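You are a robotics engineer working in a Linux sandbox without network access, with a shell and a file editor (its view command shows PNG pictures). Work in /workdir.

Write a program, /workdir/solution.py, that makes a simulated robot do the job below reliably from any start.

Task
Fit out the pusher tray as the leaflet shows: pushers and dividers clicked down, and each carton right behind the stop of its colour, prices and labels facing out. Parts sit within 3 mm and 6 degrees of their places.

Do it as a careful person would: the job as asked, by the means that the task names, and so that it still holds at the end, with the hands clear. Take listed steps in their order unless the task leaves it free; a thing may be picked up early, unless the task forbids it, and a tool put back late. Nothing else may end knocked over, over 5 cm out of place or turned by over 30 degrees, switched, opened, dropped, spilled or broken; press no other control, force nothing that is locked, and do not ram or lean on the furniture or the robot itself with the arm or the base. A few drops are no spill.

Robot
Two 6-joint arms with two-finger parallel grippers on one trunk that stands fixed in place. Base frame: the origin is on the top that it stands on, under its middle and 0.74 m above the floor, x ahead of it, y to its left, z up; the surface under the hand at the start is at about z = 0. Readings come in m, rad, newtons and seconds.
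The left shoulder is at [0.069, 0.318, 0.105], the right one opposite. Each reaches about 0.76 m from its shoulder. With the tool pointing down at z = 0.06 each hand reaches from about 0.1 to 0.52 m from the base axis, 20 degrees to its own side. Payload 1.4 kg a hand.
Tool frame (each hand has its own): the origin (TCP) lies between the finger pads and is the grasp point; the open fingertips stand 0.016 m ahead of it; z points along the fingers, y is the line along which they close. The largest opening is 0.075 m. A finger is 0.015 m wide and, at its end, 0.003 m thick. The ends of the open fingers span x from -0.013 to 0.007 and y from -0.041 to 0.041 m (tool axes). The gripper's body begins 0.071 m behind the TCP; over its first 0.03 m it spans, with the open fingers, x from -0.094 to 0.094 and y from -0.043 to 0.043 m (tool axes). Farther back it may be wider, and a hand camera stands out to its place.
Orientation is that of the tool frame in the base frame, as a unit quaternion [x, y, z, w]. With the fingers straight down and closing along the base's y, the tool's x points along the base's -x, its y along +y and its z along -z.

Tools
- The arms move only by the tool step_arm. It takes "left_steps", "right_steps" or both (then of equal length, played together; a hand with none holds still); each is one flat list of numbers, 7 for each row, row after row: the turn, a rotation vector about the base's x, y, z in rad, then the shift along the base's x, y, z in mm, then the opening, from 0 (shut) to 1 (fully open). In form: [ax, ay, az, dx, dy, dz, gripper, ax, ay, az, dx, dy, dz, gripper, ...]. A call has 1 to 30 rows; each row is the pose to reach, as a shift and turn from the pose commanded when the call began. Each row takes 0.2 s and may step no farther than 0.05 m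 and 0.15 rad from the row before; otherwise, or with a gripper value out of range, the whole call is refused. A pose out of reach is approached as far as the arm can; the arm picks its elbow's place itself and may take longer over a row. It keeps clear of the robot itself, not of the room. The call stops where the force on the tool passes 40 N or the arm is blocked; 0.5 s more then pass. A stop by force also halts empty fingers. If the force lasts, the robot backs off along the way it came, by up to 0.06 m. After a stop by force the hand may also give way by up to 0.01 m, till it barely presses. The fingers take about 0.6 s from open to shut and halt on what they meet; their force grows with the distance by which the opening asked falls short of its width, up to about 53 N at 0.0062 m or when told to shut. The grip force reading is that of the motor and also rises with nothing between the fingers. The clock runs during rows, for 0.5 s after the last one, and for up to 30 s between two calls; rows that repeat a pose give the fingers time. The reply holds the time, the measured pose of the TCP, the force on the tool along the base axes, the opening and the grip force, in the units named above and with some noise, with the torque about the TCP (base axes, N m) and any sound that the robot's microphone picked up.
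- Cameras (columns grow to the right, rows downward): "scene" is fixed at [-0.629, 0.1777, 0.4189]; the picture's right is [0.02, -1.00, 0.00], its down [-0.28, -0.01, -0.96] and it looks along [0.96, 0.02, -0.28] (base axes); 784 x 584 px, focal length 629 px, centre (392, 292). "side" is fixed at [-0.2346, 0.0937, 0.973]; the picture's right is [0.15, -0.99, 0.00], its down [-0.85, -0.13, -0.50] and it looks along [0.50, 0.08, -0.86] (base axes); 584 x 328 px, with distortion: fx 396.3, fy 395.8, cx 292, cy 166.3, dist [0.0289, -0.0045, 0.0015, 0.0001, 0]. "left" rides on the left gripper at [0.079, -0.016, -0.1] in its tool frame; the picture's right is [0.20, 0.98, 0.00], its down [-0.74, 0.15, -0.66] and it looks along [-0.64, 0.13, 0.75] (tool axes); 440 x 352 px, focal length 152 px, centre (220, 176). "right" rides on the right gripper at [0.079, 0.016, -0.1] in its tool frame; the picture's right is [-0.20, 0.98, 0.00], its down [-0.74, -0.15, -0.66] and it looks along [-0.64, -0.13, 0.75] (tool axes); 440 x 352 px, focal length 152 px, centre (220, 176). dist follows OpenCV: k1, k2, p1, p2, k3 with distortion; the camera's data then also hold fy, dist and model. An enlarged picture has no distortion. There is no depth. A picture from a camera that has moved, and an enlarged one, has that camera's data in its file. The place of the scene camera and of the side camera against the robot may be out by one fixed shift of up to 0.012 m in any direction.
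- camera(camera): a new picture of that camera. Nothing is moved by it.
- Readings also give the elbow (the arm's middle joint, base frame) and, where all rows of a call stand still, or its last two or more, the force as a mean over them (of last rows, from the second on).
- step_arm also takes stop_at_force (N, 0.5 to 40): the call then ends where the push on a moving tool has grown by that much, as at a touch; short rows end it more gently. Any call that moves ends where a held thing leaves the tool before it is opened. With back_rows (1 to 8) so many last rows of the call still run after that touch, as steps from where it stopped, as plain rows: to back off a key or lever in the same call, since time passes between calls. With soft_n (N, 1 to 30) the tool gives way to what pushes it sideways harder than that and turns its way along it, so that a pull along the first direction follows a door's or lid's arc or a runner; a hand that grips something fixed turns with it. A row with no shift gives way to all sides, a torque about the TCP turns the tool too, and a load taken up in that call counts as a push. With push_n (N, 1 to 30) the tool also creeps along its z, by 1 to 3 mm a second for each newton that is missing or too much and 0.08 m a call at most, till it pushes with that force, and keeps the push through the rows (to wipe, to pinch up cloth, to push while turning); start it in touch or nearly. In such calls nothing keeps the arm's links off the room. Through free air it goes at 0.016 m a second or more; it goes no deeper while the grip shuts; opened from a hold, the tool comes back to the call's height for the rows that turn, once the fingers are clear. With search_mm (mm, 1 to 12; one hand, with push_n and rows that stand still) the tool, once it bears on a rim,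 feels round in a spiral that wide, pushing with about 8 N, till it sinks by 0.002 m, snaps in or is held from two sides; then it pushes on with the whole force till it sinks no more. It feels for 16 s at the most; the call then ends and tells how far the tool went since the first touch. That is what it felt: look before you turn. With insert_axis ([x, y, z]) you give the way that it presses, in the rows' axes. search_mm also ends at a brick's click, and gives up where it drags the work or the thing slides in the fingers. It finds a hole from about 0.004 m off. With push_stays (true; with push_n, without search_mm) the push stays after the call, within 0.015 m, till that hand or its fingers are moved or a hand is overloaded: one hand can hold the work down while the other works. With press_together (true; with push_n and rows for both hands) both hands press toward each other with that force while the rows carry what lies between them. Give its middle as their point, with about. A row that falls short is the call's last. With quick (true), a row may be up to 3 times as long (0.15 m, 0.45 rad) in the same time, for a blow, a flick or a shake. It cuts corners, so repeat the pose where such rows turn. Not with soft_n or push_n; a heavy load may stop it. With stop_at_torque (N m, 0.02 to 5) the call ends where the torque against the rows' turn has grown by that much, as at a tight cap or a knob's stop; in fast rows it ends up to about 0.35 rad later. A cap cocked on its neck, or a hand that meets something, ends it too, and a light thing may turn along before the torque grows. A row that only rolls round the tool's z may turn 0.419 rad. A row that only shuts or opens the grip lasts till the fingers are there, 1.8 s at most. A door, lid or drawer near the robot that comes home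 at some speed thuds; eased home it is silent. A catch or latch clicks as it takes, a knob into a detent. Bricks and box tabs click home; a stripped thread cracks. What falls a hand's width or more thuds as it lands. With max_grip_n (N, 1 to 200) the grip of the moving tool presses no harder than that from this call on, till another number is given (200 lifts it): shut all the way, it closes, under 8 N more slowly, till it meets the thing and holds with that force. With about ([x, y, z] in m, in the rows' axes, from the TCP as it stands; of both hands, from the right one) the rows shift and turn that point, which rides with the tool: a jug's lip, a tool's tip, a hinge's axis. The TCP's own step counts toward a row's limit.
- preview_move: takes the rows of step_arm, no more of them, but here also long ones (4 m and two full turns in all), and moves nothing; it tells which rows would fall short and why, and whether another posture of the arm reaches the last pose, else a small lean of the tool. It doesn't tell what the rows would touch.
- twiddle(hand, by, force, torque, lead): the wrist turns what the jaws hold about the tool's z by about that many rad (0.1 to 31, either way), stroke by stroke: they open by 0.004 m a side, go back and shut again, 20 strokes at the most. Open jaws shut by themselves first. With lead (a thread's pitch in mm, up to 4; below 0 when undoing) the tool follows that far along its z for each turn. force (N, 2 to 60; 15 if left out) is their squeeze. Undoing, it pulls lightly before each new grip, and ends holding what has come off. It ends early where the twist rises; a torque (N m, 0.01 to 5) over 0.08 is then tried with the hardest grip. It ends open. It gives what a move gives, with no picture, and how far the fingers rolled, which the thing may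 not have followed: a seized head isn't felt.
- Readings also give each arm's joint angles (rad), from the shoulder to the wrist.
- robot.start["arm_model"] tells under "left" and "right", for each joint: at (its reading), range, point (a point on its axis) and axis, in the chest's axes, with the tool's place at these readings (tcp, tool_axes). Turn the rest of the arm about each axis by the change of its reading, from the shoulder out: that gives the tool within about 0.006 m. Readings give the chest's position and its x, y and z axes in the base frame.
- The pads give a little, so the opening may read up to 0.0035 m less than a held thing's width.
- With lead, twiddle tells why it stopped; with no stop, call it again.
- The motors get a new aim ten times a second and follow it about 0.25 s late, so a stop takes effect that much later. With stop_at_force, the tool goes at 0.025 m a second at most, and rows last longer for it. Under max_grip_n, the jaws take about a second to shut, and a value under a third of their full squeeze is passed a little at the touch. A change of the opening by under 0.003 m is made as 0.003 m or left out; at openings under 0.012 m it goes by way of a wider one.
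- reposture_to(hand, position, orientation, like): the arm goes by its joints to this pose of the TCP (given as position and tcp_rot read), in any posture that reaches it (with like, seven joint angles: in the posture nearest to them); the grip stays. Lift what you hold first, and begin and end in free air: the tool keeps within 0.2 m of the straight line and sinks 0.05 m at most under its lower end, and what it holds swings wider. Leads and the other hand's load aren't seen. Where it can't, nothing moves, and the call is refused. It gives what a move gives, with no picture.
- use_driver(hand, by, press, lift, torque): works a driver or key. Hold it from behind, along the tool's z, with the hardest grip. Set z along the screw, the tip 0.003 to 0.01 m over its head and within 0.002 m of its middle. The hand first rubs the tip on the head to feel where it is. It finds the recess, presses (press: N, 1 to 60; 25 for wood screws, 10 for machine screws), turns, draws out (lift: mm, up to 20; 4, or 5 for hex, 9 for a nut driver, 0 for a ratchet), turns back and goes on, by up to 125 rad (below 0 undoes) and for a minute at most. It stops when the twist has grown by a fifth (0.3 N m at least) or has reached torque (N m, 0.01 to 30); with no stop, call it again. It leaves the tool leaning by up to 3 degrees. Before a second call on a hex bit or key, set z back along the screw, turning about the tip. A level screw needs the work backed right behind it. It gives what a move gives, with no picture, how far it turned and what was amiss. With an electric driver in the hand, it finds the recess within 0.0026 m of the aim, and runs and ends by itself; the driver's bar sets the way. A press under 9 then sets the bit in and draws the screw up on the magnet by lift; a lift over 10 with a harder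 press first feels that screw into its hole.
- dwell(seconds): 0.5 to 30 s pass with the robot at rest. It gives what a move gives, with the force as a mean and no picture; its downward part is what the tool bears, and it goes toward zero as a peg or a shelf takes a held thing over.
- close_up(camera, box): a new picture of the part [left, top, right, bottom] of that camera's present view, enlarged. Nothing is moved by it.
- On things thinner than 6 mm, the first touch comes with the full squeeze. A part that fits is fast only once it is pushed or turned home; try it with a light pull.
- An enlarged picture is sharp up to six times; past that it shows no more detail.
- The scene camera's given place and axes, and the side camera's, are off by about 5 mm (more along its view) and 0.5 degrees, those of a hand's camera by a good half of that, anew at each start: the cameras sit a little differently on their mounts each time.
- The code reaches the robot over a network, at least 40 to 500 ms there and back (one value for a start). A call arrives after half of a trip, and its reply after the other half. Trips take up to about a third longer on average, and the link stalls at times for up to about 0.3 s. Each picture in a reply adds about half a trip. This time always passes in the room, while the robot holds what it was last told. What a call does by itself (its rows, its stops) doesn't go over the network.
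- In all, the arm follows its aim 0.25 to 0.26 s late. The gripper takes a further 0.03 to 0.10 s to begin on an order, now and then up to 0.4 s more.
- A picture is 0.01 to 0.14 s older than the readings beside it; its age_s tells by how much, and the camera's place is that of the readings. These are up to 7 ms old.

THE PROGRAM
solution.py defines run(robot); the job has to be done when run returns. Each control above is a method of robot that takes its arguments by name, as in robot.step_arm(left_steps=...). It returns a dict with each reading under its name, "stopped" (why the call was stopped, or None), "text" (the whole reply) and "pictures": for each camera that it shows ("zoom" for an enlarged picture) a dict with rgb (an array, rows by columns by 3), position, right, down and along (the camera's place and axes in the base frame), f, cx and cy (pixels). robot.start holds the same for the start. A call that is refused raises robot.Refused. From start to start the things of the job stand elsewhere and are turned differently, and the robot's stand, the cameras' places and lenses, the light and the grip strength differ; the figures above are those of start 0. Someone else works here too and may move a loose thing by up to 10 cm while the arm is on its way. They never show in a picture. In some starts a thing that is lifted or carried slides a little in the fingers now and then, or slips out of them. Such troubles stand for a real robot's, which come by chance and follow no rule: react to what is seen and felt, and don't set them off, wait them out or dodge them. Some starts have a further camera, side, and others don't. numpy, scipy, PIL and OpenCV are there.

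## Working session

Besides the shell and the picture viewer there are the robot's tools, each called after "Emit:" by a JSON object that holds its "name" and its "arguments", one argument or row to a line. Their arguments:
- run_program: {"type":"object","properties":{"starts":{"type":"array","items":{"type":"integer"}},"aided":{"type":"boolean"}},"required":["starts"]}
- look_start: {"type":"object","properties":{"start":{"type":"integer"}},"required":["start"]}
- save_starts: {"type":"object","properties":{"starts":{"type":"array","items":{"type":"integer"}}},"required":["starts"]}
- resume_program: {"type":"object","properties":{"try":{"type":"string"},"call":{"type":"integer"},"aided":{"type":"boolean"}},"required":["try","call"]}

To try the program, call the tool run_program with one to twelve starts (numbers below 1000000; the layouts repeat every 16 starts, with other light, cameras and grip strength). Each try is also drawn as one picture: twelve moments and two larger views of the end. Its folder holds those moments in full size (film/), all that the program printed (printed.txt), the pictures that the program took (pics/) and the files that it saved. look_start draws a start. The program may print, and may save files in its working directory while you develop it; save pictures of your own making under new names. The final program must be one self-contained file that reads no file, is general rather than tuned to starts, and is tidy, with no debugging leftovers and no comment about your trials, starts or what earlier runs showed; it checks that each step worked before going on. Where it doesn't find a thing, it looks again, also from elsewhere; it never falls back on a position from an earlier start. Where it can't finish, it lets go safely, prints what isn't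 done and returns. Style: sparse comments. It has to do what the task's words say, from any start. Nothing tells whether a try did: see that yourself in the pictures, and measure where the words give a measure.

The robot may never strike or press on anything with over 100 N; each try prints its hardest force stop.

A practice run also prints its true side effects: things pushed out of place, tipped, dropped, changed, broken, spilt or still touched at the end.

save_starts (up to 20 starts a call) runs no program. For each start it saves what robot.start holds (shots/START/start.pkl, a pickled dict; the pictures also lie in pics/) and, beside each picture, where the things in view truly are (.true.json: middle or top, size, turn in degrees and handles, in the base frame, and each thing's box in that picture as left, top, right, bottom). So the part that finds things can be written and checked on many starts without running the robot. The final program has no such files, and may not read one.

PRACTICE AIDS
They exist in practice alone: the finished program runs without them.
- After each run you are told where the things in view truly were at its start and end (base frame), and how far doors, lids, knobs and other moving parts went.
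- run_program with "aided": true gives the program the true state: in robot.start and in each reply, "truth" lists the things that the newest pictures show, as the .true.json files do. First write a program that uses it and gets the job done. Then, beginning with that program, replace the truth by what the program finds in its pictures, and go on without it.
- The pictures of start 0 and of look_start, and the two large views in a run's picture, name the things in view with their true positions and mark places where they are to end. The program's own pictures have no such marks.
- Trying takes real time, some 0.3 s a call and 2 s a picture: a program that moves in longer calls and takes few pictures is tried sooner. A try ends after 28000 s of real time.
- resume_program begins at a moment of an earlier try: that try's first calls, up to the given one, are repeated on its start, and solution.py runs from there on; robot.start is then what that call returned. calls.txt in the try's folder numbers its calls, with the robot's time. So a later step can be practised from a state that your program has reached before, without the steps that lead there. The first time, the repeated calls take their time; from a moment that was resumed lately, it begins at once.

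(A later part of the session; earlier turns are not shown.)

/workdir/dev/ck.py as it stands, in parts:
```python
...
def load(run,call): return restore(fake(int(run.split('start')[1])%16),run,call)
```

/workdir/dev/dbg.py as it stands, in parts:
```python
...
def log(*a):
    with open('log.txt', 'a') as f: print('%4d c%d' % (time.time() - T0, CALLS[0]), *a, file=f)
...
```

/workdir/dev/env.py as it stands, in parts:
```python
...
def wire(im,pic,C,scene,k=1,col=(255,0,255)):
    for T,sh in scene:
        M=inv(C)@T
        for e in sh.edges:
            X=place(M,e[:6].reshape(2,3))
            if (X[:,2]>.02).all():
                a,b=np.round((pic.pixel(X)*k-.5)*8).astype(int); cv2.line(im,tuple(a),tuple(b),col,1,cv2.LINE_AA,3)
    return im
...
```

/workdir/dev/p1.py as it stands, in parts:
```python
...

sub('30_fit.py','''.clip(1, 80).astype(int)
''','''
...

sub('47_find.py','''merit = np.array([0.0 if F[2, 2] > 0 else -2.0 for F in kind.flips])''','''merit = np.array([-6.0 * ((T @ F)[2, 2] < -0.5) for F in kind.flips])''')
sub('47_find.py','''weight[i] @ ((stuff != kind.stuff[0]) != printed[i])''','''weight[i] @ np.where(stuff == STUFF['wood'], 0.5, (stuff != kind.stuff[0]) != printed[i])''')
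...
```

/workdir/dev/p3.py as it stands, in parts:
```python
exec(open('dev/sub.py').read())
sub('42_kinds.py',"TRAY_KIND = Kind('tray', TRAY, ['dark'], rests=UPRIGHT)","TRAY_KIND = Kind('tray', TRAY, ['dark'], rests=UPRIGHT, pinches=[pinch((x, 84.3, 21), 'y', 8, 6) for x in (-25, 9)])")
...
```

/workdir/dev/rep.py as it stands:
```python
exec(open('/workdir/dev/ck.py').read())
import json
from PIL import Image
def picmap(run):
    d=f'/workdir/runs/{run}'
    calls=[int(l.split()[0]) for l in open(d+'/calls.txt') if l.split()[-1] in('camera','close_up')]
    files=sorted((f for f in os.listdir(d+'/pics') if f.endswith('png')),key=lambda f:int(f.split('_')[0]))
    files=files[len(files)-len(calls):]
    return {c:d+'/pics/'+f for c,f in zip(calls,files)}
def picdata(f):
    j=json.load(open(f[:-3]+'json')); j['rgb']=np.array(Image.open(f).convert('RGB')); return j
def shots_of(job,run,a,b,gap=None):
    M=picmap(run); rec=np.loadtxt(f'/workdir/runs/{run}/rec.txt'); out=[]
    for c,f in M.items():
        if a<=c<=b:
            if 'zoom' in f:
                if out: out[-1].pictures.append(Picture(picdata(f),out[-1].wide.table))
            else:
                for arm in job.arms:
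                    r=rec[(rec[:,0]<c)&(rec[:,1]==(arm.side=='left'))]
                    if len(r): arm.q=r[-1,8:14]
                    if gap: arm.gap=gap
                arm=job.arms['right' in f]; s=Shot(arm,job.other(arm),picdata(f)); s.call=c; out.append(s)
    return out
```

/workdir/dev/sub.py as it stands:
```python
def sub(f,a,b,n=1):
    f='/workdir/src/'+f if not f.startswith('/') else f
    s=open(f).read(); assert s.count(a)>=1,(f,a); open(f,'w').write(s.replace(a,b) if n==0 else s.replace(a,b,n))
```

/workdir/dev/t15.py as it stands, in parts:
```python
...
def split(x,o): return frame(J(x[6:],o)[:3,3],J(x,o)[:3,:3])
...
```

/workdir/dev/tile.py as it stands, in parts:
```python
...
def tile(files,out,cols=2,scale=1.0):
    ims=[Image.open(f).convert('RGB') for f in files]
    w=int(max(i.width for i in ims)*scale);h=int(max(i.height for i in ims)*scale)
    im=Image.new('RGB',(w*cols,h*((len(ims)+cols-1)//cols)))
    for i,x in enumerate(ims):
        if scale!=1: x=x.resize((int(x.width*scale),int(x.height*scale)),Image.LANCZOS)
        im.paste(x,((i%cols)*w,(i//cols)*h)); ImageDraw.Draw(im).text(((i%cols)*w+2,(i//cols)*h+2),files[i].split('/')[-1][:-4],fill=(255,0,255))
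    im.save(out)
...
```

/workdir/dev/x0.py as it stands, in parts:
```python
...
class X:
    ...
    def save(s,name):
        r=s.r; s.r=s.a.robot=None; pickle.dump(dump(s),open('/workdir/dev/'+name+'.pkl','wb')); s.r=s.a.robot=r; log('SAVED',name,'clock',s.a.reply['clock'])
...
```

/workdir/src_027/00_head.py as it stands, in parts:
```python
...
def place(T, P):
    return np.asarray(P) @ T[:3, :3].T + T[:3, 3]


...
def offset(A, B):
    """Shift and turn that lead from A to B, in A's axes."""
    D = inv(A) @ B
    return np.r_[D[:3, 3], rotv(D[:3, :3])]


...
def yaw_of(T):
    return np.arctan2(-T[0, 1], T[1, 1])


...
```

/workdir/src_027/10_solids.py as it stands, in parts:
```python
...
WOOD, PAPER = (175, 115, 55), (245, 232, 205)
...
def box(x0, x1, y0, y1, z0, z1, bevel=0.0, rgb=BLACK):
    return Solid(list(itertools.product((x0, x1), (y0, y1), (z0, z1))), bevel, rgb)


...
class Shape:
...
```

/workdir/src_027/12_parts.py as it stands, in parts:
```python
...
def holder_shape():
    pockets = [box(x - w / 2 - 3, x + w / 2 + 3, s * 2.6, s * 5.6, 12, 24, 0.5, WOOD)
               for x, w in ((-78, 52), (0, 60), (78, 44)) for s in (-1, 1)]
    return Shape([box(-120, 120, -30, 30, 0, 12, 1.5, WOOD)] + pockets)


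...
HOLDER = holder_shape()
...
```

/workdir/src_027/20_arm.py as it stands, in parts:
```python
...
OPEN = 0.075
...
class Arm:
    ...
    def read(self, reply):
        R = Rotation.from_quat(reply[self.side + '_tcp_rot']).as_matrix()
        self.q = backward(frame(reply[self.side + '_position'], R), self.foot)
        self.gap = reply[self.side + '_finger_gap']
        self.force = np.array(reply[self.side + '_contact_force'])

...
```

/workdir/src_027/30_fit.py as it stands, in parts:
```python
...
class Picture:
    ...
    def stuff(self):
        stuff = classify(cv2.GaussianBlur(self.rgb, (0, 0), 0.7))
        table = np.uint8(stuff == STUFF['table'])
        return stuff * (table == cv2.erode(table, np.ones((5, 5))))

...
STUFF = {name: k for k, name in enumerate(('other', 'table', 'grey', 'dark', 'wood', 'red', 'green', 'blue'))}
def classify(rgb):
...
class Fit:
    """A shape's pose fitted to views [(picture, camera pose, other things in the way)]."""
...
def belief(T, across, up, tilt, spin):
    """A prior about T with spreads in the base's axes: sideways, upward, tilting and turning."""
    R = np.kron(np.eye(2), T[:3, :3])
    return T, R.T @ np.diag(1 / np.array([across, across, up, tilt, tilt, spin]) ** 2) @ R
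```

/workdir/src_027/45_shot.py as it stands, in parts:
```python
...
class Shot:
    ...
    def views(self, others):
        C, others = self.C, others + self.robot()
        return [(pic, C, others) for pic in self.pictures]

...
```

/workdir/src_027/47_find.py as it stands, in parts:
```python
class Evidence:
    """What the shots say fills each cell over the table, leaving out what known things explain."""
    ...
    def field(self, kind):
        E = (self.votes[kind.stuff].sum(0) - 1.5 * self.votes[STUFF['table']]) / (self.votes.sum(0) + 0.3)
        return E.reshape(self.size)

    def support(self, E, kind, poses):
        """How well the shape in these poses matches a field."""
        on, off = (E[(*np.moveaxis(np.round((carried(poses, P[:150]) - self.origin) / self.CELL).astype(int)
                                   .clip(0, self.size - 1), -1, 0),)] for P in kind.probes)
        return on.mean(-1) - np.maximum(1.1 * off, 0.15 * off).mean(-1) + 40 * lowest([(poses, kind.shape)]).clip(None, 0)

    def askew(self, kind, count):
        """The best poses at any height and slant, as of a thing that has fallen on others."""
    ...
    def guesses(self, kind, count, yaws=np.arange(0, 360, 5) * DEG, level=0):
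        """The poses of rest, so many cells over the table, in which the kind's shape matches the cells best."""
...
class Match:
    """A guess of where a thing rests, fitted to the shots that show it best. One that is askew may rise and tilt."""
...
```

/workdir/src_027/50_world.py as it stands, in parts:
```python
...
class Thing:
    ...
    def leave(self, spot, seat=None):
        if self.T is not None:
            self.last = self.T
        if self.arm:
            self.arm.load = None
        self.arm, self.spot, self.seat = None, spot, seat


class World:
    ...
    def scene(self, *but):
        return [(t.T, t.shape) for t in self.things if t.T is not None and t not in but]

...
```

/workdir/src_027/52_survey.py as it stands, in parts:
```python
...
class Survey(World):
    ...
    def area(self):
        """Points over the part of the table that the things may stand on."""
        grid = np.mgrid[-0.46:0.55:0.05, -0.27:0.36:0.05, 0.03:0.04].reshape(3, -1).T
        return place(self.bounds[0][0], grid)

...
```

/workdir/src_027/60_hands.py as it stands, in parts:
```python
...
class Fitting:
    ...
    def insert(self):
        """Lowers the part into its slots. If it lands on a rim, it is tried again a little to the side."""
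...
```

View /tmp/a.png

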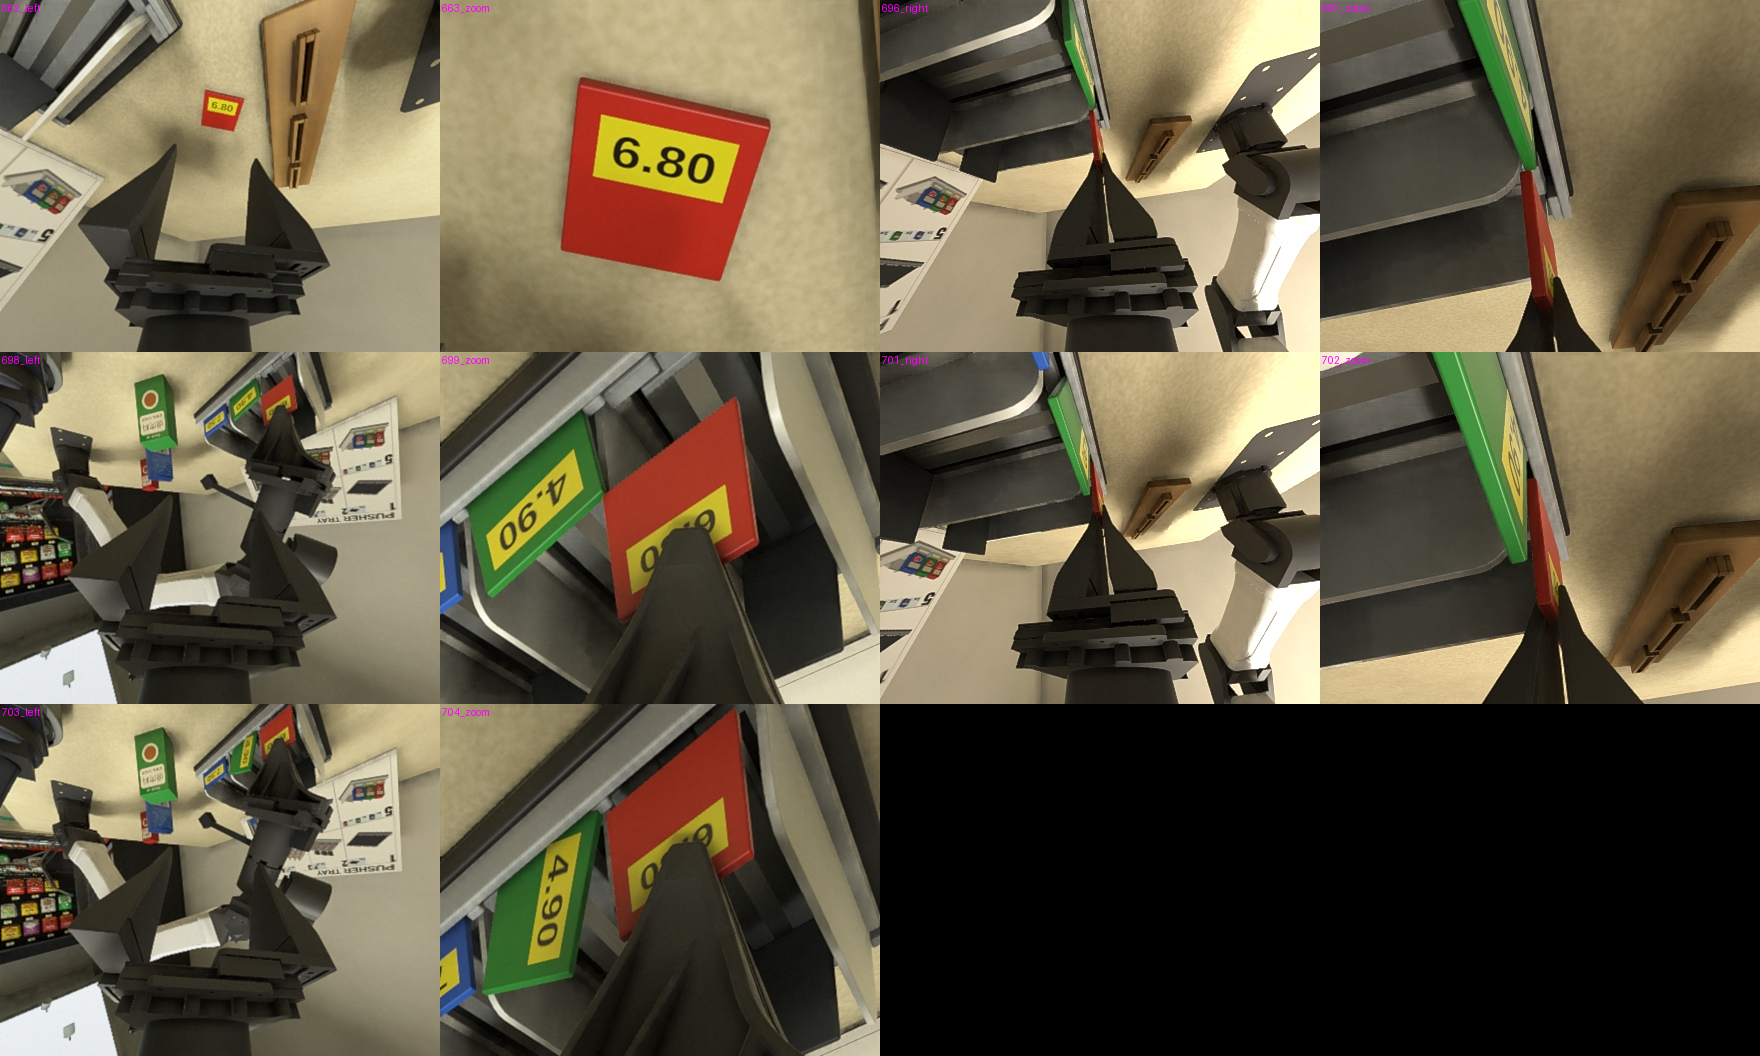

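```bash
cd /workdir; ls runs/027_start63/fits | awk -F_ '$1>700 && $1<760' | tr '\n' ' '; grep -v "tray \(left\|right\)\|bear\| CK" runs/027_start63/log.txt | awk '{c=substr($2,2)+0} (c>700 && c<756) || (c>470 && c<500)' | cut -c1-170; python3 - <<'E'
import sys,glob
sys.path.insert(0,'dev'); from tile import tile
f=[sorted(glob.glob(p))[-1] for p in ('runs/027_start56/fits/0821_grip*',)]
from PIL import Image
ims=[Image.open(x) for x in f+sorted(glob.glob('runs/027_start63/fits/07[0-2]*confirm*'))[-3:]]
ims[0]=ims[0].resize((1650,330))
W=1650; im=Image.new('RGB',(W,330+880)); im.paste(ims[0],(0,0)); im.paste(ims[1],(0,330)); im.paste(ims[-1],(0,770)); 
b=Image.open('runs/027_start56/film.png').crop((50,600,590,1000)); im.paste(b,(1100,330)); im.save('/tmp/a.png')
E
```

```text
0701_seated90.jpg 0701_tray89.jpg 0707_confirm91.jpg 0716_confirm92.jpg 0725_confirm93.jpg 0754_confirm94.jpg 1141 c476 STEP divider [304.7 452.4   0. ] 1.0 l[0,27,42 w3 t15] 0
1146 c480    confirm divider 0.69 140 [ 1.8  0.6  0.   0.1 -0.   0.2]
1146 c480    review stop holder 0.13 12 2.7
1146 c480    review red stop 0.00 0 0.0
1146 c480    review blue stop 0.00 0 0.0
1146 c480    review divider 0.71 116 0.4
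1150 c481    settle 0 [ 1.1 -0.4  1.   0.   0.1 -0.1] 1.1
1154 c482    creep [-3.1 -1.8 -2. ] [ 0.4  0.3 -0.1] lag [-3.1 -1.8 -2. ] [-0.4 -0.3 -0.5]
1156 c483    creep [4.5 3.3 5.4] [-0.6 -0.8  0.2] lag [2.7 2.3 4.2] [0.2 0.5 1.1]
1158 c484    creep [-5.  -3.9 -4.5] [ 0.7  0.7 -0.1] lag [-4.  -2.9 -2.5] [-1.5 -0.7  0.1]
1158 c484 TROUBLE something is in the way of the left hand
1162 c485 STEP divider [311.2 567.1   0. ] 1.0 l[0,27,42 w3 t15] 0
1167 c489    confirm divider 0.72 137 [ 0.3  1.   0.4 -0.  -0.1 -0. ]
1167 c489    review stop holder 0.15 14 2.9
1167 c489    review red stop 0.00 0 0.0
1167 c489    review green stop 0.00 0 0.0
1167 c489    review blue stop 0.00 0 0.0
1167 c489    review divider 0.57 104 3.8
1167 c489    review divider 0.63 133 2.5
1171 c490    settle 0 [-1.3 -0.3 -1.4 -0.1 -0.3  0. ] 1.2
1176 c491    creep [-2.1 -1.4 -2.3] [ 0.2  0.  -0.2] lag [-2.1 -1.4 -2.2] [-1.4 -2.6 -0.7]
1178 c492    creep [3.7 3.8 4.8] [-0.7 -0.7  0.3] lag [2.4 3.  3.4] [-0.6  0.1 -0.1]
1180 c493    creep [-1.3 -1.1 -1.1] [ 0.2  0.  -0.2] lag [-0.3  0.4  0.4] [-0.1 -0.3 -0.7]
1182 c494    shut gap 2.0 [-1.   0.2 -0.1]
1193 c498    grip 0.66 88 [ 0.3 -0.2  1.2 -0.1  0.1  0.1] gap 2.0
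1193 c498 STEP divider held 0.2 l[-0,27,40 w3 t15] 0
1761 c701    seated? blue stop 0.71 0.71 83 [ 0.3  0.1 -0.1 -0.1 -0.  -0. ]
1763 c702 STEP red stop [166.2 514.4  12. ] 1.4 l[13,0,42 w4 t0] 0
1771 c707    confirm red stop 0.51 83 [-4.  -1.7 -0.6 -0.5  0.3  0.3]
1771 c707    review stop holder 0.50 181 4.0
1771 c707    review green stop 0.00 10 1.6
1775 c708    settle 0 [ 1.3  0.6  0.4 -0.1  0.4  0.2] 1.4
1779 c709    creep [-1.3 -3.3 -0.3] [-0.1  0.3  0.2] lag [-1.3 -3.3 -0.2] [-0.7 -2.2 -0.8]
1780 c710    creep [1.6 4.8 4. ] [ 0.4 -0.9  0.2] lag [0.9 2.9 3.8] [0.2 0.4 0.6]
1781 c711    creep [-2.5 -6.3 -3.4] [-0.3  1.1  0. ] lag [-2.2 -5.3 -1.2] [-0.8 -0.1 -0.2]
1781 c711 TROUBLE something is in the way of the left hand
1783 c712 STEP red stop [166.2 514.4  12. ] 1.9 l[2,0,42 w4 t15] 0
1787 c716    confirm red stop 0.50 70 [-2.9 -0.5 -0.  -0.4  0.2  0.4]
1787 c716    review stop holder 0.41 184 2.4
1787 c716    review green stop 0.01 14 4.9
1791 c717    settle 0 [-0.2 -0.8 -0.6  0.2  0.  -0. ] 0.8
1794 c718    creep [-0.9 -4.3 -2.7] [0.  0.7 0.2] lag [-0.8 -4.2 -2.7] [-0.4 -0.7 -0.8]
1796 c719    creep [3.1 5.4 6.3] [ 0.7 -1.1 -0.1] lag [2.6 2.9 4.7] [-0.1  0.5  1.2]
1797 c720    creep [-3.  -5.1 -4. ] [-0.2  1.  -0. ] lag [-1.6 -4.3 -1.9] [-0.3 -1.8 -1.7]
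1797 c720 TROUBLE something is in the way of the left hand
1800 c721 STEP green stop [166.1 673.4  12. ] 1.7 l[3,0,49 w4 t15] 0
1803 c725    confirm green stop 0.37 83 [-0.   1.2  0.  -0.4  0.2 -0.5]
1803 c725 TROUBLE the green stop is not where it was
1815 c738    review stop holder 0.51 488 1.6
1818 c738 find 0 green stop ('0.37', 129, array([167.6, 673.3,  14.6]), array([0., 0., 1.]))
1829 c744 find 1 green stop ('0.52', 161, array([167.8, 671.7,  12. ]), array([0., 0., 1.]))
1842 c750 find 2 green stop ('0.52', 161, array([167.9, 671.7,  12. ]), array([0., 0., 1.]))
1842 c750 refine green stop [-0.  -0.1  0.   0.   0.  -0.1] 15.2
1842 c750 STEP green stop [167.7 671.9  12. ] 1.7 l[3,0,49 w4 t15] 0
1846 c754    confirm green stop 0.36 89 [-1.9 -0.3  0.1 -0.1  0.2 -0.4]
1846 c754 TROUBLE the green stop is not where it was
```

View /tmp/a.png

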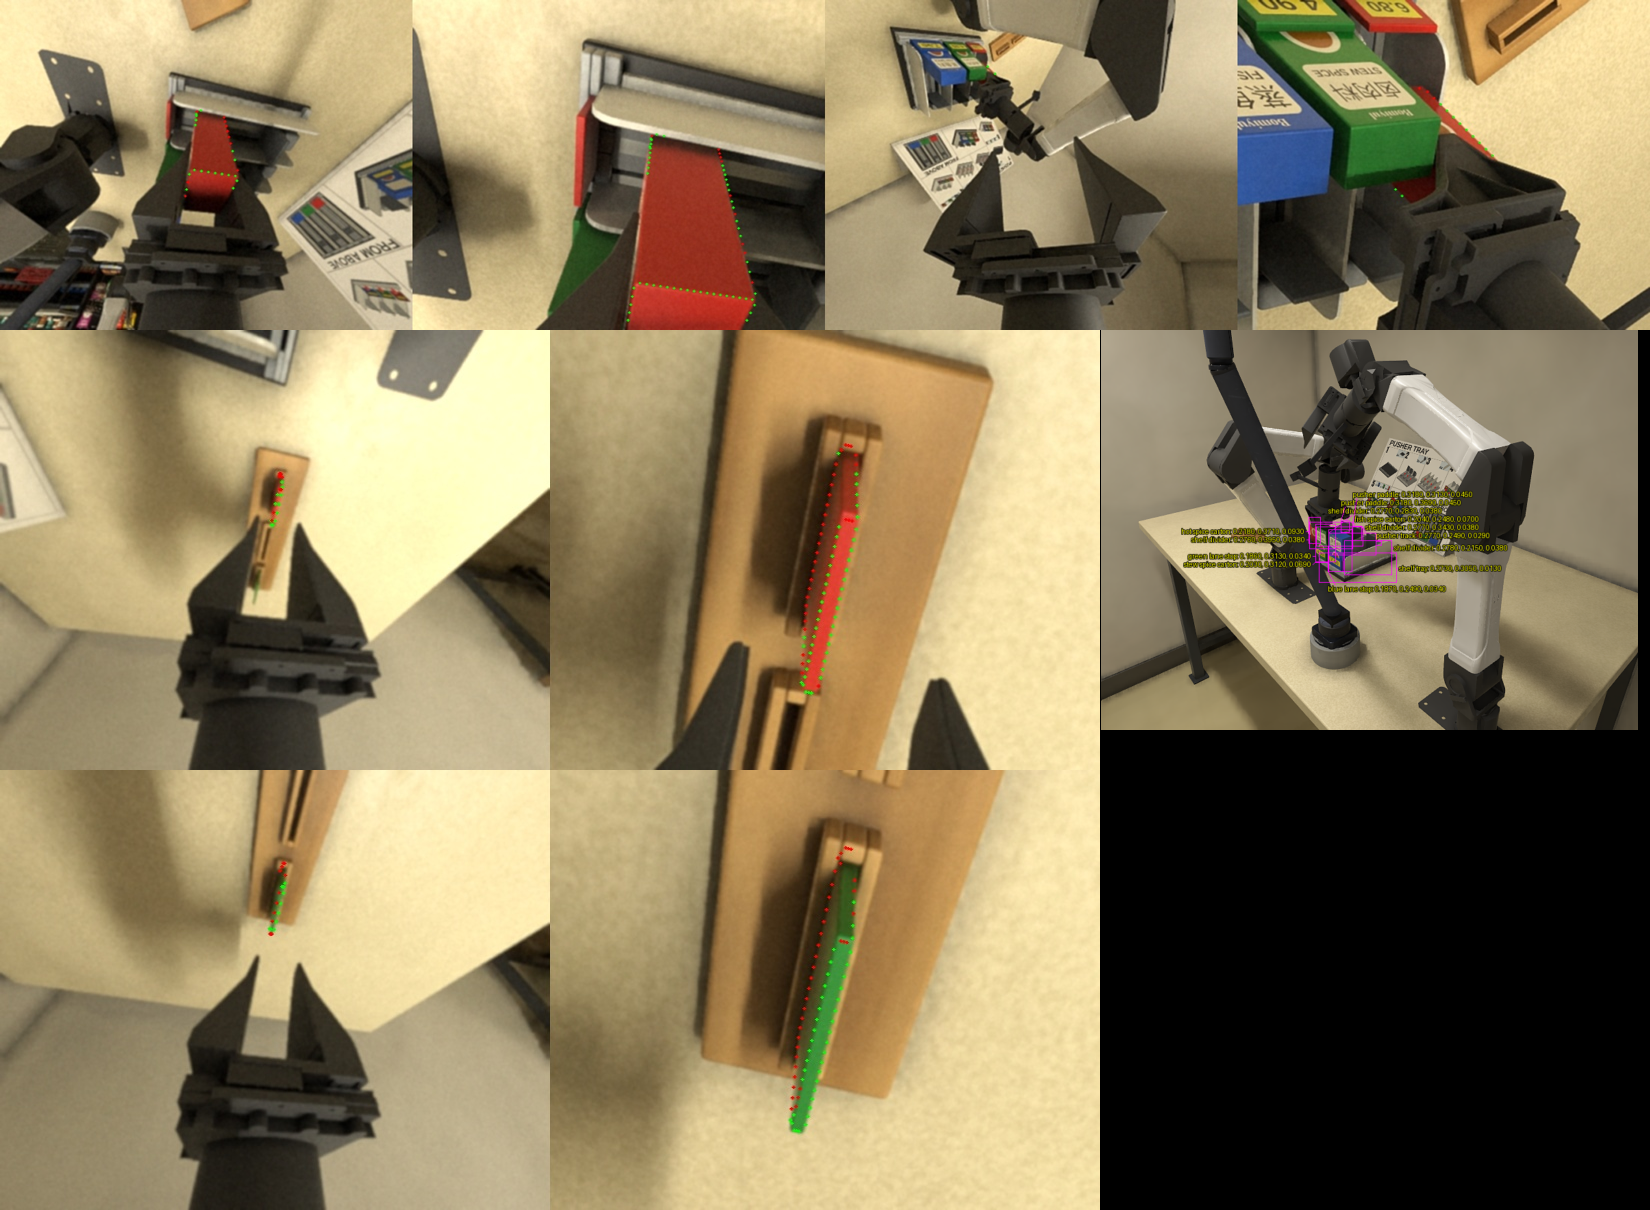

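```bash
cd /workdir; cat > dev/t64.py <<'E'
import numpy as np,glob,re
np.set_printoptions(precision=2,suppress=True,linewidth=200)
DEG=np.pi/180; ST=np.array([0.7,1.1,1.3,1.5,1.2,1.1])*DEG
for d in sorted(glob.glob('/workdir/runs/02[67]_*')):
    rec=np.loadtxt(d+'/rec.txt'); calls=[(int(l.split()[1][1:]),l) for l in open(d+'/log.txt') if ' creep [' in l]
    cs={c for c,_ in calls}
    for side in (1,0):
        r=rec[rec[:,1]==side]; A=[];F=[]
        for c,l in calls:
            i=np.flatnonzero(r[:,0]==c)
            if not len(i): continue
            i=i[0]; k=i-1
            if k>0 and r[k,0]==c-1 and c-1 not in cs and np.abs(r[k,2:8]-r[k-1,2:8]).max()<.12 and 0: k-=1
            way=np.tanh((r[i,2:8]-r[k,2:8])/(0.3*DEG)); o=(r[i,8:14]-r[i,2:8])*np.sign(way)/ST
            A.append(np.where(np.abs(way)>.8,o,np.nan)); F.append(c-1 in cs)
        if len(A)>8:
            A=np.array(A); F=np.array(F)
            print(d[-11:],side,len(A),'first',np.nanmedian(A[~F],0),'sd',np.nanstd(A[~F],0),'later',np.nanmedian(A[F],0))
E
python3 dev/t64.py 2>/dev/null
```

```text
026_start37 1 11 first [  nan -0.1   0.24  0.08   nan   nan] sd [ nan 0.41 0.37 0.22  nan  nan] later [ nan -1.   0.5  nan  nan  nan]
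026_start41 1 48 first [ 0.1  -0.2   0.26  0.01 -0.05  0.07] sd [0.15 0.26 0.25 0.2  0.15 0.2 ] later [  nan -0.76  0.26   nan   nan   nan]
026_start41 0 18 first [0.13 0.15 0.35 0.09 0.07 0.02] sd [0.   0.15 0.2  0.18 0.   0.  ] later [ nan  nan 0.47  nan  nan  nan]
026_start47 1 21 first [-0.05 -0.09  0.24 -0.01  0.08 -0.08] sd [0.24 0.25 0.2  0.15 0.21 0.22] later [ nan  nan 0.35  nan  nan  nan]
026_start48 1 35 first [ 0.06 -0.1   0.36  0.15  0.05  0.05] sd [0.19 0.21 0.27 0.19 0.13 0.19] later [  nan -0.46  0.22 -0.07   nan   nan]
026_start48 0 9 first [  nan  0.04  0.26 -0.22   nan   nan] sd [ nan 0.28 0.31 0.32  nan  nan] later [  nan   nan -0.87 -1.07   nan   nan]
026_start52 1 39 first [-0.04 -0.15  0.32  0.06  0.05 -0.06] sd [0.1  0.49 0.46 0.29 0.11 0.29] later [  nan -1.01  0.01 -0.19   nan   nan]
027_start49 1 13 first [-0.1  -0.04  0.46  0.16  0.04  0.04] sd [0.01 0.23 0.26 0.13 0.13 0.04] later [ nan  nan 0.11 0.06  nan  nan]
027_start50 1 36 first [ 0.07 -0.18  0.13  0.1   0.04 -0.04] sd [0.16 0.33 0.37 0.26 0.2  0.16] later [  nan -1.18 -0.04  0.12   nan   nan]
027_start50 0 9 first [-0.19  0.07  0.64  0.27  0.12  0.14] sd [0.   0.18 0.12 0.1  0.   0.  ] later [  nan   nan -0.08   nan   nan   nan]
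027_start54 1 15 first [  nan -0.32  0.42  0.09   nan   nan] sd [ nan 0.25 0.52 0.38  nan  nan] later [  nan -1.08 -0.12 -0.21   nan   nan]
027_start54 0 17 first [-0.06 -0.14  0.18 -0.17  0.09 -0.02] sd [0.21 0.59 0.21 0.56 0.09 0.15] later [  nan -0.24 -0.22 -0.54   nan   nan]
027_start55 1 32 first [ 0.11 -0.07  0.19 -0.23  0.    0.06] sd [0.17 0.47 0.36 0.25 0.23 0.22] later [  nan -0.85  0.15 -0.5    nan   nan]
027_start55 0 13 first [ 0.44 -0.06  0.35 -0.15  0.2  -0.26] sd [0.   0.18 0.3  0.33 0.   0.  ] later [  nan   nan  0.09 -0.8  -0.6    nan]
027_start56 1 40 first [-0.16  0.17  0.15 -0.05 -0.08  0.2 ] sd [0.48 0.45 1.13 0.21 0.33 0.26] later [ nan 0.14 0.29  nan  nan  nan]
027_start63 1 37 first [ 0.06 -0.09  0.41 -0.06 -0.07  0.11] sd [0.22 0.22 0.32 0.17 0.01 0.02] later [ nan  nan 0.55  nan  nan  nan]
```

```bash
cd /workdir; cat > dev/t64.py <<'E'
import numpy as np,glob,re
np.set_printoptions(precision=2,suppress=True,linewidth=200)
DEG=np.pi/180; ST=np.array([0.7,1.1,1.3,1.5,1.2,1.1])*DEG
A=[];W=[]
for d in sorted(glob.glob('/workdir/runs/02[67]_*')):
    rec=np.loadtxt(d+'/rec.txt'); calls=[(int(l.split()[1][1:]),l) for l in open(d+'/log.txt') if ' creep [' in l]
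    cs={c for c,_ in calls}
    for side in (1,0):
        r=rec[rec[:,1]==side]
        for c,l in calls:
            i=np.flatnonzero(r[:,0]==c)
            if not len(i) or c-1 in cs: continue
            i=i[0]; k=i-1
            W.append((r[i,2:8]-r[k,2:8])/DEG); A.append((r[i,8:14]-r[i,2:8])/ST)
A=np.array(A);W=np.array(W)
for lo,hi in ((-99,-3),(-3,-1),(-1,-.3),(-.3,.3),(.3,1),(1,3),(3,99)):
    B=np.where((W>lo)&(W<hi),A,np.nan); print(lo,hi,np.isfinite(B).sum(0),np.nanmedian(B,0),np.nanstd(B,0))
E
python3 dev/t64.py 2>/dev/null
```

```text
-99 -3 [  5  27   1 247   1   3] [-0.18  0.07 -0.52 -0.02 -0.2  -0.29] [0.42 0.49 0.   0.27 0.   0.22]
-3 -1 [ 2 12  0  4  6 13] [ 0.05  0.53   nan -0.34  0.07 -0.04] [0.39 0.4   nan 0.36 0.22 0.19]
-1 -0.3 [22 28  1  0 17 14] [ 0.02  0.12  0.01   nan -0.08 -0.04] [0.2  0.27 0.    nan 0.16 0.22]
-0.3 0.3 [188  35   4   2 204 183] [-0.02  0.    0.18 -0.12 -0.02  0.01] [0.17 0.28 0.21 0.01 0.21 0.13]
0.3 1 [12 52  1  0 16 13] [ 0.   -0.09  0.28   nan -0.08  0.05] [0.26 0.3  0.    nan 0.25 0.15]
1 3 [14 91 28  0  7 18] [ 0.05 -0.04  0.25   nan  0.09  0.1 ] [0.3  0.31 0.25  nan 0.1  0.23]
3 99 [ 11   9 219   1   3  10] [-0.01 -0.08  0.26  0.33  0.07  0.03] [0.19 0.55 0.59 0.   0.07 0.2 ]
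```

```bash
cd /workdir; cat dev/sub.py; python3 - <<'E'
exec(open('dev/sub.py').read())
sub('30_fit.py',"""        stuff = classify(cv2.GaussianBlur(self.rgb, (0, 0), 0.7))
""","""        stuff, raw = classify(cv2.GaussianBlur(self.rgb, (0, 0), 0.7)), cv2.blur(self.raw, (3, 3))
        stuff[(stuff <= STUFF['grey']) & (raw[..., 0] > 247) & (raw[..., 2] < 0.93 * raw[..., 1])] = STUFF['table']
""")
sub('47_find.py',"""        E = (self.votes[kind.stuff].sum(0) - 1.5 * self.votes[STUFF['table']]) / (self.votes.sum(0) + 0.3)
        return E.reshape(self.size)
""","""        \"\"\"How much each cell is like the kind, apart from patches that are too broad for it.\"\"\"
        E = (self.votes[kind.stuff].sum(0) - 1.5 * self.votes[STUFF['table']]) / (self.votes.sum(0) + 0.3)
        E, n = E.reshape(self.size), int(2 * np.median(kind.shape.half) / self.CELL[0]) + 7
        return E - 0.7 * cv2.morphologyEx(E, cv2.MORPH_OPEN, cv2.getStructuringElement(cv2.MORPH_ELLIPSE, (n, n))).clip(0)
""")
sub('12_parts.py',"""    pockets = [box(x - w / 2 - 3, x + w / 2 + 3, s * 2.6, s * 5.6, 12, 24, 0.5, WOOD)
               for x, w in ((-78, 52), (0, 60), (78, 44)) for s in (-1, 1)]
    return Shape([box(-120, 120, -30, 30, 0, 12, 1.5, WOOD)] + pockets)
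""","""    solids = [box(-120, 120, -30, 30, 0, 12, 1.5, WOOD)]
    for (x, w), s in itertools.product(((-78, 26), (0, 30), (78, 22)), (-1, 1)):
        solids += [box(x - w - 4.6, x + w + 4.6, s * 2.6, s * 6.6, 12, 24, 0.5, WOOD),
                   box(x + s * (w + 0.6), x + s * (w + 4.6), -2.6, 2.6, 12, 24, 0.5, WOOD)]
    return Shape(solids)
""")
E
cat > dev/t65.py <<'E'
exec(open('/workdir/dev/rep.py').read())
r='027_start63'; job=load(r,721); ims=[]
for a in (706,724):
    s=shots_of(job,r,a,a+1)[0]; H=job.holder
    f=Fit(s.views(job.scene(H))[::-1],HOLDER,H.T,belief(H.T,.005,.003,.01,.03),(5,3,2,1,.7)); print(f.score,offset(H.T,f.T)*U)
    p=s.pictures[-1]; im=cv2.resize(p.raw,None,fx=2,fy=2,interpolation=cv2.INTER_CUBIC)
    ims.append(wire(im,p,s.C,[(f.T,HOLDER)],2))
    for t in job.things:
        if 'stop' in t.name and t.spot and not t.seat: print(t.name,offset(H.T,t.T)*U)
cv2.imwrite('/tmp/a.png',np.hstack(ims)[...,::-1])
E
python3 dev/t65.py
```

```text
def sub(f,a,b,n=1):
    f='/workdir/src/'+f if not f.startswith('/') else f
    s=open(f).read(); assert s.count(a)>=1,(f,a); open(f,'w').write(s.replace(a,b) if n==0 else s.replace(a,b,n))Traceback (most recent call last):
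  File "/workdir/dev/t65.py", line 2, in <module>
    r='027_start63'; job=load(r,721); ims=[]
                         ~~~~^^^^^^^
  File "<string>", line 3, in load
  File "<string>", line 58, in restore
IndexError: list index out of range
```

```bash
cd /workdir; ls runs/027_start63/ck | sort -n | tr '\n' ' '; sed -i 's/load(r,721)/load(r,720)/' dev/t65.py; python3 dev/t65.py
```

```text
0.pkl 201.pkl 227.pkl 237.pkl 264.pkl 289.pkl 305.pkl 317.pkl 328.pkl 343.pkl 360.pkl 375.pkl 392.pkl 409.pkl 424.pkl 439.pkl 450.pkl 476.pkl 484.pkl 498.pkl 570.pkl 586.pkl 597.pkl 626.pkl 639.pkl 662.pkl 675.pkl 702.pkl 711.pkl 720.pkl 725.pkl 754.pkl 783.pkl 812.pkl 841.pkl 0.48274062771040643 [1.2 1.  5.  0.3 0.3 0.6]
stop holder [-0. -0.  0.  0.  0. -0.]
red stop [ -78.1   -0.5   12.    -0.    -0.  -179.6]
green stop [  80.9    3.3   12.    -0.    -0.  -178.8]
0.6828021469124607 [-4.4 -0.5  9.6  0.2 -0.8  0.5]
stop holder [-0. -0.  0.  0.  0. -0.]
red stop [ -78.1   -0.5   12.    -0.    -0.  -179.6]
green stop [  80.9    3.3   12.    -0.    -0.  -178.8]
```

View /tmp/a.png

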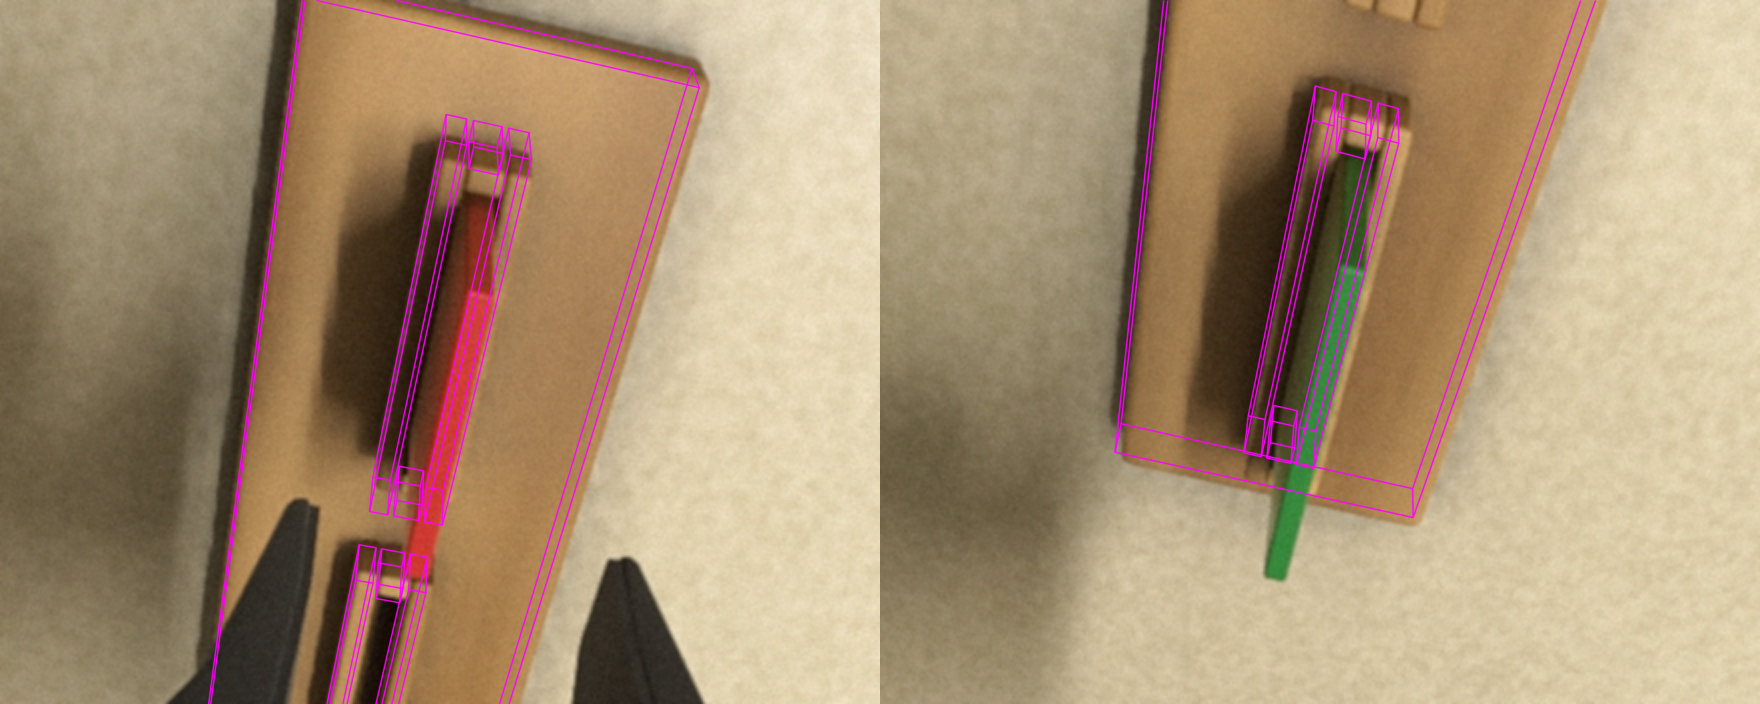

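```bash
cd /workdir; grep -h "confirm" runs/02[367]_*/log.txt | awk '{n=$4; s=$5; if ($5=="stop"||$5=="carton"){n=$5; s=$6}; print n, s}' | sort -k1,1 -k2,2n | awk '{a[$1]=a[$1]" "$2} END{for(k in a) print k, substr(a[k],1,130)}'; grep -B1 "not where it was" runs/02[367]_*/log.txt | grep confirm | cut -c6-130; python3 - <<'E'
exec(open('dev/sub.py').read())
sub('12_parts.py',"((-78, 26), (0, 30), (78, 22))","((-78, 25), (0, 30), (78, 25))")
E
cat > dev/t66.py <<'E'
exec(open('/workdir/dev/rep.py').read())
r='027_start51'; job=load(r,172); shots=shots_of(job,r,173,201,OPEN)
L=[json.loads(l) for l in open(f'runs/{r}/truth.jsonl')]; print([t for c,ts in L if 195<c<202 for t in ts if 'pusher' in t['name'] or 'tray' in t['name']][:7])
t=[t for t in job.things if t.arm][0]; t.leave(None); kind=t.kind; print(job.tray.T[:3,3],t.last[:3,3])
P=job.area(); P=P[cdist(P[:,:2],[place(t.last,t.shape.middle)[:2]]).min(1)<.13]
ev=Evidence(shots,job.scene()+job.bounds[:1],P); E=ev.field(kind)
cv2.imwrite('/tmp/b.png',cv2.resize(((np.hstack([E[...,k] for k in range(1,8)]).clip(-1,1)+1)*127).astype('u1'),None,fx=2,fy=2,interpolation=0))
for T in ev.guesses(kind,6)+ev.guesses(kind,6,level=2)+ev.askew(kind,10):
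    m=Match(kind,T,shots,job.scene()); print(place(T,kind.shape.middle)*1e3,T[2,:3],round(yaw_of(T)/DEG),'%.2f'%ev.support(E,kind,T[None])[0],'->',place(m.T,kind.shape.middle)*1e3,m.T[2,:3],'%.2f'%m.score,'%.2f'%ev.support(E,kind,m.T[None])[0])
sys.path.insert(0,'dev'); from tile import tile
M=picmap(r); tile([f for c,f in M.items() if 201<c<220 and 'zoom' in f][:6],'/tmp/a.png',3)
a,b=Image.open('/tmp/a.png'),Image.open('/tmp/b.png'); im=Image.new('RGB',(1500,a.height+b.height)); im.paste(a,(0,0)); im.paste(b,(0,a.height)); im.save('/tmp/a.png')
E
python3 dev/t66.py
```

```text
divider  0.50 0.59 0.60 0.62 0.63 0.63 0.65 0.66 0.66 0.67 0.68 0.68 0.68 0.69 0.69 0.69 0.69 0.70 0.70 0.71 0.71 0.72 0.72 0.73 0.73 0.73
carton  0.25 0.53 0.56 0.65 0.67 0.67 0.69 0.71 0.71 0.72 0.72 0.73 0.74 0.75 0.76 0.77 0.77 0.78 0.80 0.81 0.81 0.83 0.83 0.83 0.83 0.84
pusher  0.09 0.52 0.55 0.61 0.64 0.64 0.64 0.64 0.67 0.67 0.68 0.69 0.69 0.69 0.71 0.72 0.73 0.74 0.74 0.75 0.76 0.76 0.76 0.76 0.77 0.77
stop  0.23 0.33 0.36 0.36 0.37 0.38 0.38 0.39 0.40 0.41 0.42 0.46 0.48 0.49 0.50 0.50 0.51 0.51 0.54 0.55 0.55 0.55 0.57 0.58 0.59 0.62
023_start32/log.txt-2839 c884    confirm red carton 0.25 91 [0.6 0.7 1.7 0.  0.  1.1]
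027_start50/log.txt- 611 c279    confirm pusher 0.09 139 [ 6.8  7.9  0.3 -0.1 -0.1  0.2]
027_start50/log.txt-2523 c1054    confirm red stop 0.23 70 [ -5.4 -17.5   0.1   0.1  -0.1   1.9]
027_start55/log.txt-1150 c511    confirm blue stop 0.33 63 [-1.7 -7.   0.4  0.   0.  -0.2]
027_start56/log.txt-1254 c532    confirm green stop 0.39 83 [-1.4 -2.9  0.3 -0.2  0.1  0.5]
027_start63/log.txt-1803 c725    confirm green stop 0.37 83 [-0.   1.2  0.  -0.4  0.2 -0.5]
027_start63/log.txt-1846 c754    confirm green stop 0.36 89 [-1.9 -0.3  0.1 -0.1  0.2 -0.4]
027_start63/log.txt-1890 c783    confirm green stop 0.40 87 [-1.4 -1.9  0.  -0.2  0.   0.4]
027_start63/log.txt-1930 c812    confirm green stop 0.36 89 [-1.2 -0.6  0.1 -0.3  0.2 -0.5]
027_start63/log.txt-1972 c841    confirm green stop 0.38 88 [-1.1 -1.8  0.1 -0.1  0.1  0.4]
027_start63/log.txt-2016 c870    confirm green stop 0.38 91 [-1.  -0.4 -0.2 -0.2  0.1 -0.3]
[{'name': 'shelf tray', 'centre': [0.383, 0.105, 0.013], 'yaw': -132.0, 'tilt': 0}, {'name': 'pusher track', 'centre': [0.516, 0.018, 0.017], 'yaw': 120.0, 'tilt': 0}, {'name': 'pusher track', 'centre': [0.362, 0.074, 0.039], 'yaw': -131.0, 'tilt': 0}, {'name': 'pusher track', 'centre': [0.293, -0.263, 0.017], 'yaw': -115.0, 'tilt': 0}, {'name': 'pusher paddle', 'centre': [0.393, 0.047, 0.055]}, {'name': 'pusher paddle', 'centre': [0.48, -0.002, 0.033]}]
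[0.4 0.1 0. ] [0.2 0.1 0.2]
[339.4  63.8  17.2] [1. 0. 0.] 42 0.03 -> [344.1  62.6  17.2] [1. 0. 0.] 0.36 -0.05
[339.   50.2  17.2] [1. 0. 0.] 32 0.03 -> [337.7  51.8  17.2] [1. 0. 0.] 0.17 0.04
[357.2  53.5  17.2] [1. 0. 0.] 47 0.00 -> [353.4  54.7  17.2] [1. 0. 0.] 0.36 -0.05
[327.7  68.6  17.2] [1. 0. 0.] 57 0.00 -> [330.3  69.6  17.2] [1. 0. 0.] 0.17 -0.01
[107.8 131.1  26.4] [0.9 0.  0.4] -75 0.00 -> [109.8 142.8  26.4] [0.9 0.  0.4] 0.02 0.03
[105.7 119.3  15.7] [ 0.   0.4 -0.9] -80 0.01 -> [104.9 127.6  15.7] [ 0.   0.4 -0.9] 0.01 -0.09
[110.7 119.3  31.7] [ 0.   0.4 -0.9] -80 0.01 -> [109.4 125.4  31.8] [ 0.   0.4 -0.9] 0.02 -0.13
[282.  145.1  68.6] [ 0.  -0.7 -0.7] -130 -0.19 -> [284.3 145.6  66.9] [-0.  -0.7 -0.7] 0.19 -0.17
[101.3  49.2  68.6] [ 0.  -0.7 -0.7] 90 -0.10 -> [100.   45.8  68.1] [-0.  -0.6 -0.8] 0.08 -0.13
[380.8  70.9  68.6] [ 0.  -0.7 -0.7] 60 -0.10 -> [377.7  67.9  66.9] [ 0.  -0.8 -0.7] 0.17 -0.17
[95.4 82.6 68.6] [ 0.  -0.7 -0.7] -50 -0.15 -> [90.8 80.3 73.5] [ 0.  -0.7 -0.7] 0.09 -0.20
[114.9 122.6  31.7] [ 0.   0.4 -0.9] -90 -0.03 -> [115.3 117.   31.3] [-0.1  0.4 -0.9] 0.02 -0.01
[ 92.7 112.2  57.3] [ 0.1  0.4 -0.9] -86 0.16 -> [ 88.  111.2  58. ] [ 0.1  0.4 -0.9] 0.12 0.13
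[102.6 107.6 130. ] [ 0.1 -1.  -0.1] -23 0.15 -> [ 95.  105.8 127.7] [ 0.1 -1.  -0. ] 0.14 0.03
[164.5 131.9 101.7] [-0.1 -0.8 -0.6] 117 0.13 -> [165.4 129.5  97.7] [-0.1 -0.8 -0.6] 0.07 -0.03
[170.1 128.  107.4] [-0.  -0.8 -0.5] 114 0.13 -> [165.8 131.2 102. ] [-0.  -0.8 -0.5] 0.03 0.09
[89.2 51.8 54.2] [ 0.1 -0.5 -0.9] 99 0.12 -> [90.2 48.8 54.6] [ 0.1 -0.5 -0.9] 0.01 0.05
[92.5 65.7 54.6] [1.  0.1 0.1] 129 0.12 -> [92.4 66.8 54.4] [1.  0.1 0.1] 0.11 0.05
[ 74.6  33.2 190.6] [ 0.5 -0.8 -0.3] 99 0.12 -> [ 74.6  33.2 190.6] [ 0.5 -0.8 -0.3] 0.00 0.12
[169.3 140.8  80.1] [-0.1 -0.7 -0.7] 123 0.11 -> [167.6 140.2  79.7] [-0.2 -0.7 -0.7] 0.06 0.04
[ 95.  101.2  83.4] [-0.1 -0.8 -0.6] -72 0.09 -> [ 90.2 100.4  78.7] [-0.  -0.8 -0.6] 0.16 0.00
[ 92.  105.8  83.7] [ 0.  -0.9 -0.5] -76 0.09 -> [ 85.6 107.4  81.1] [ 0.1 -0.9 -0.5] 0.07 -0.00
```

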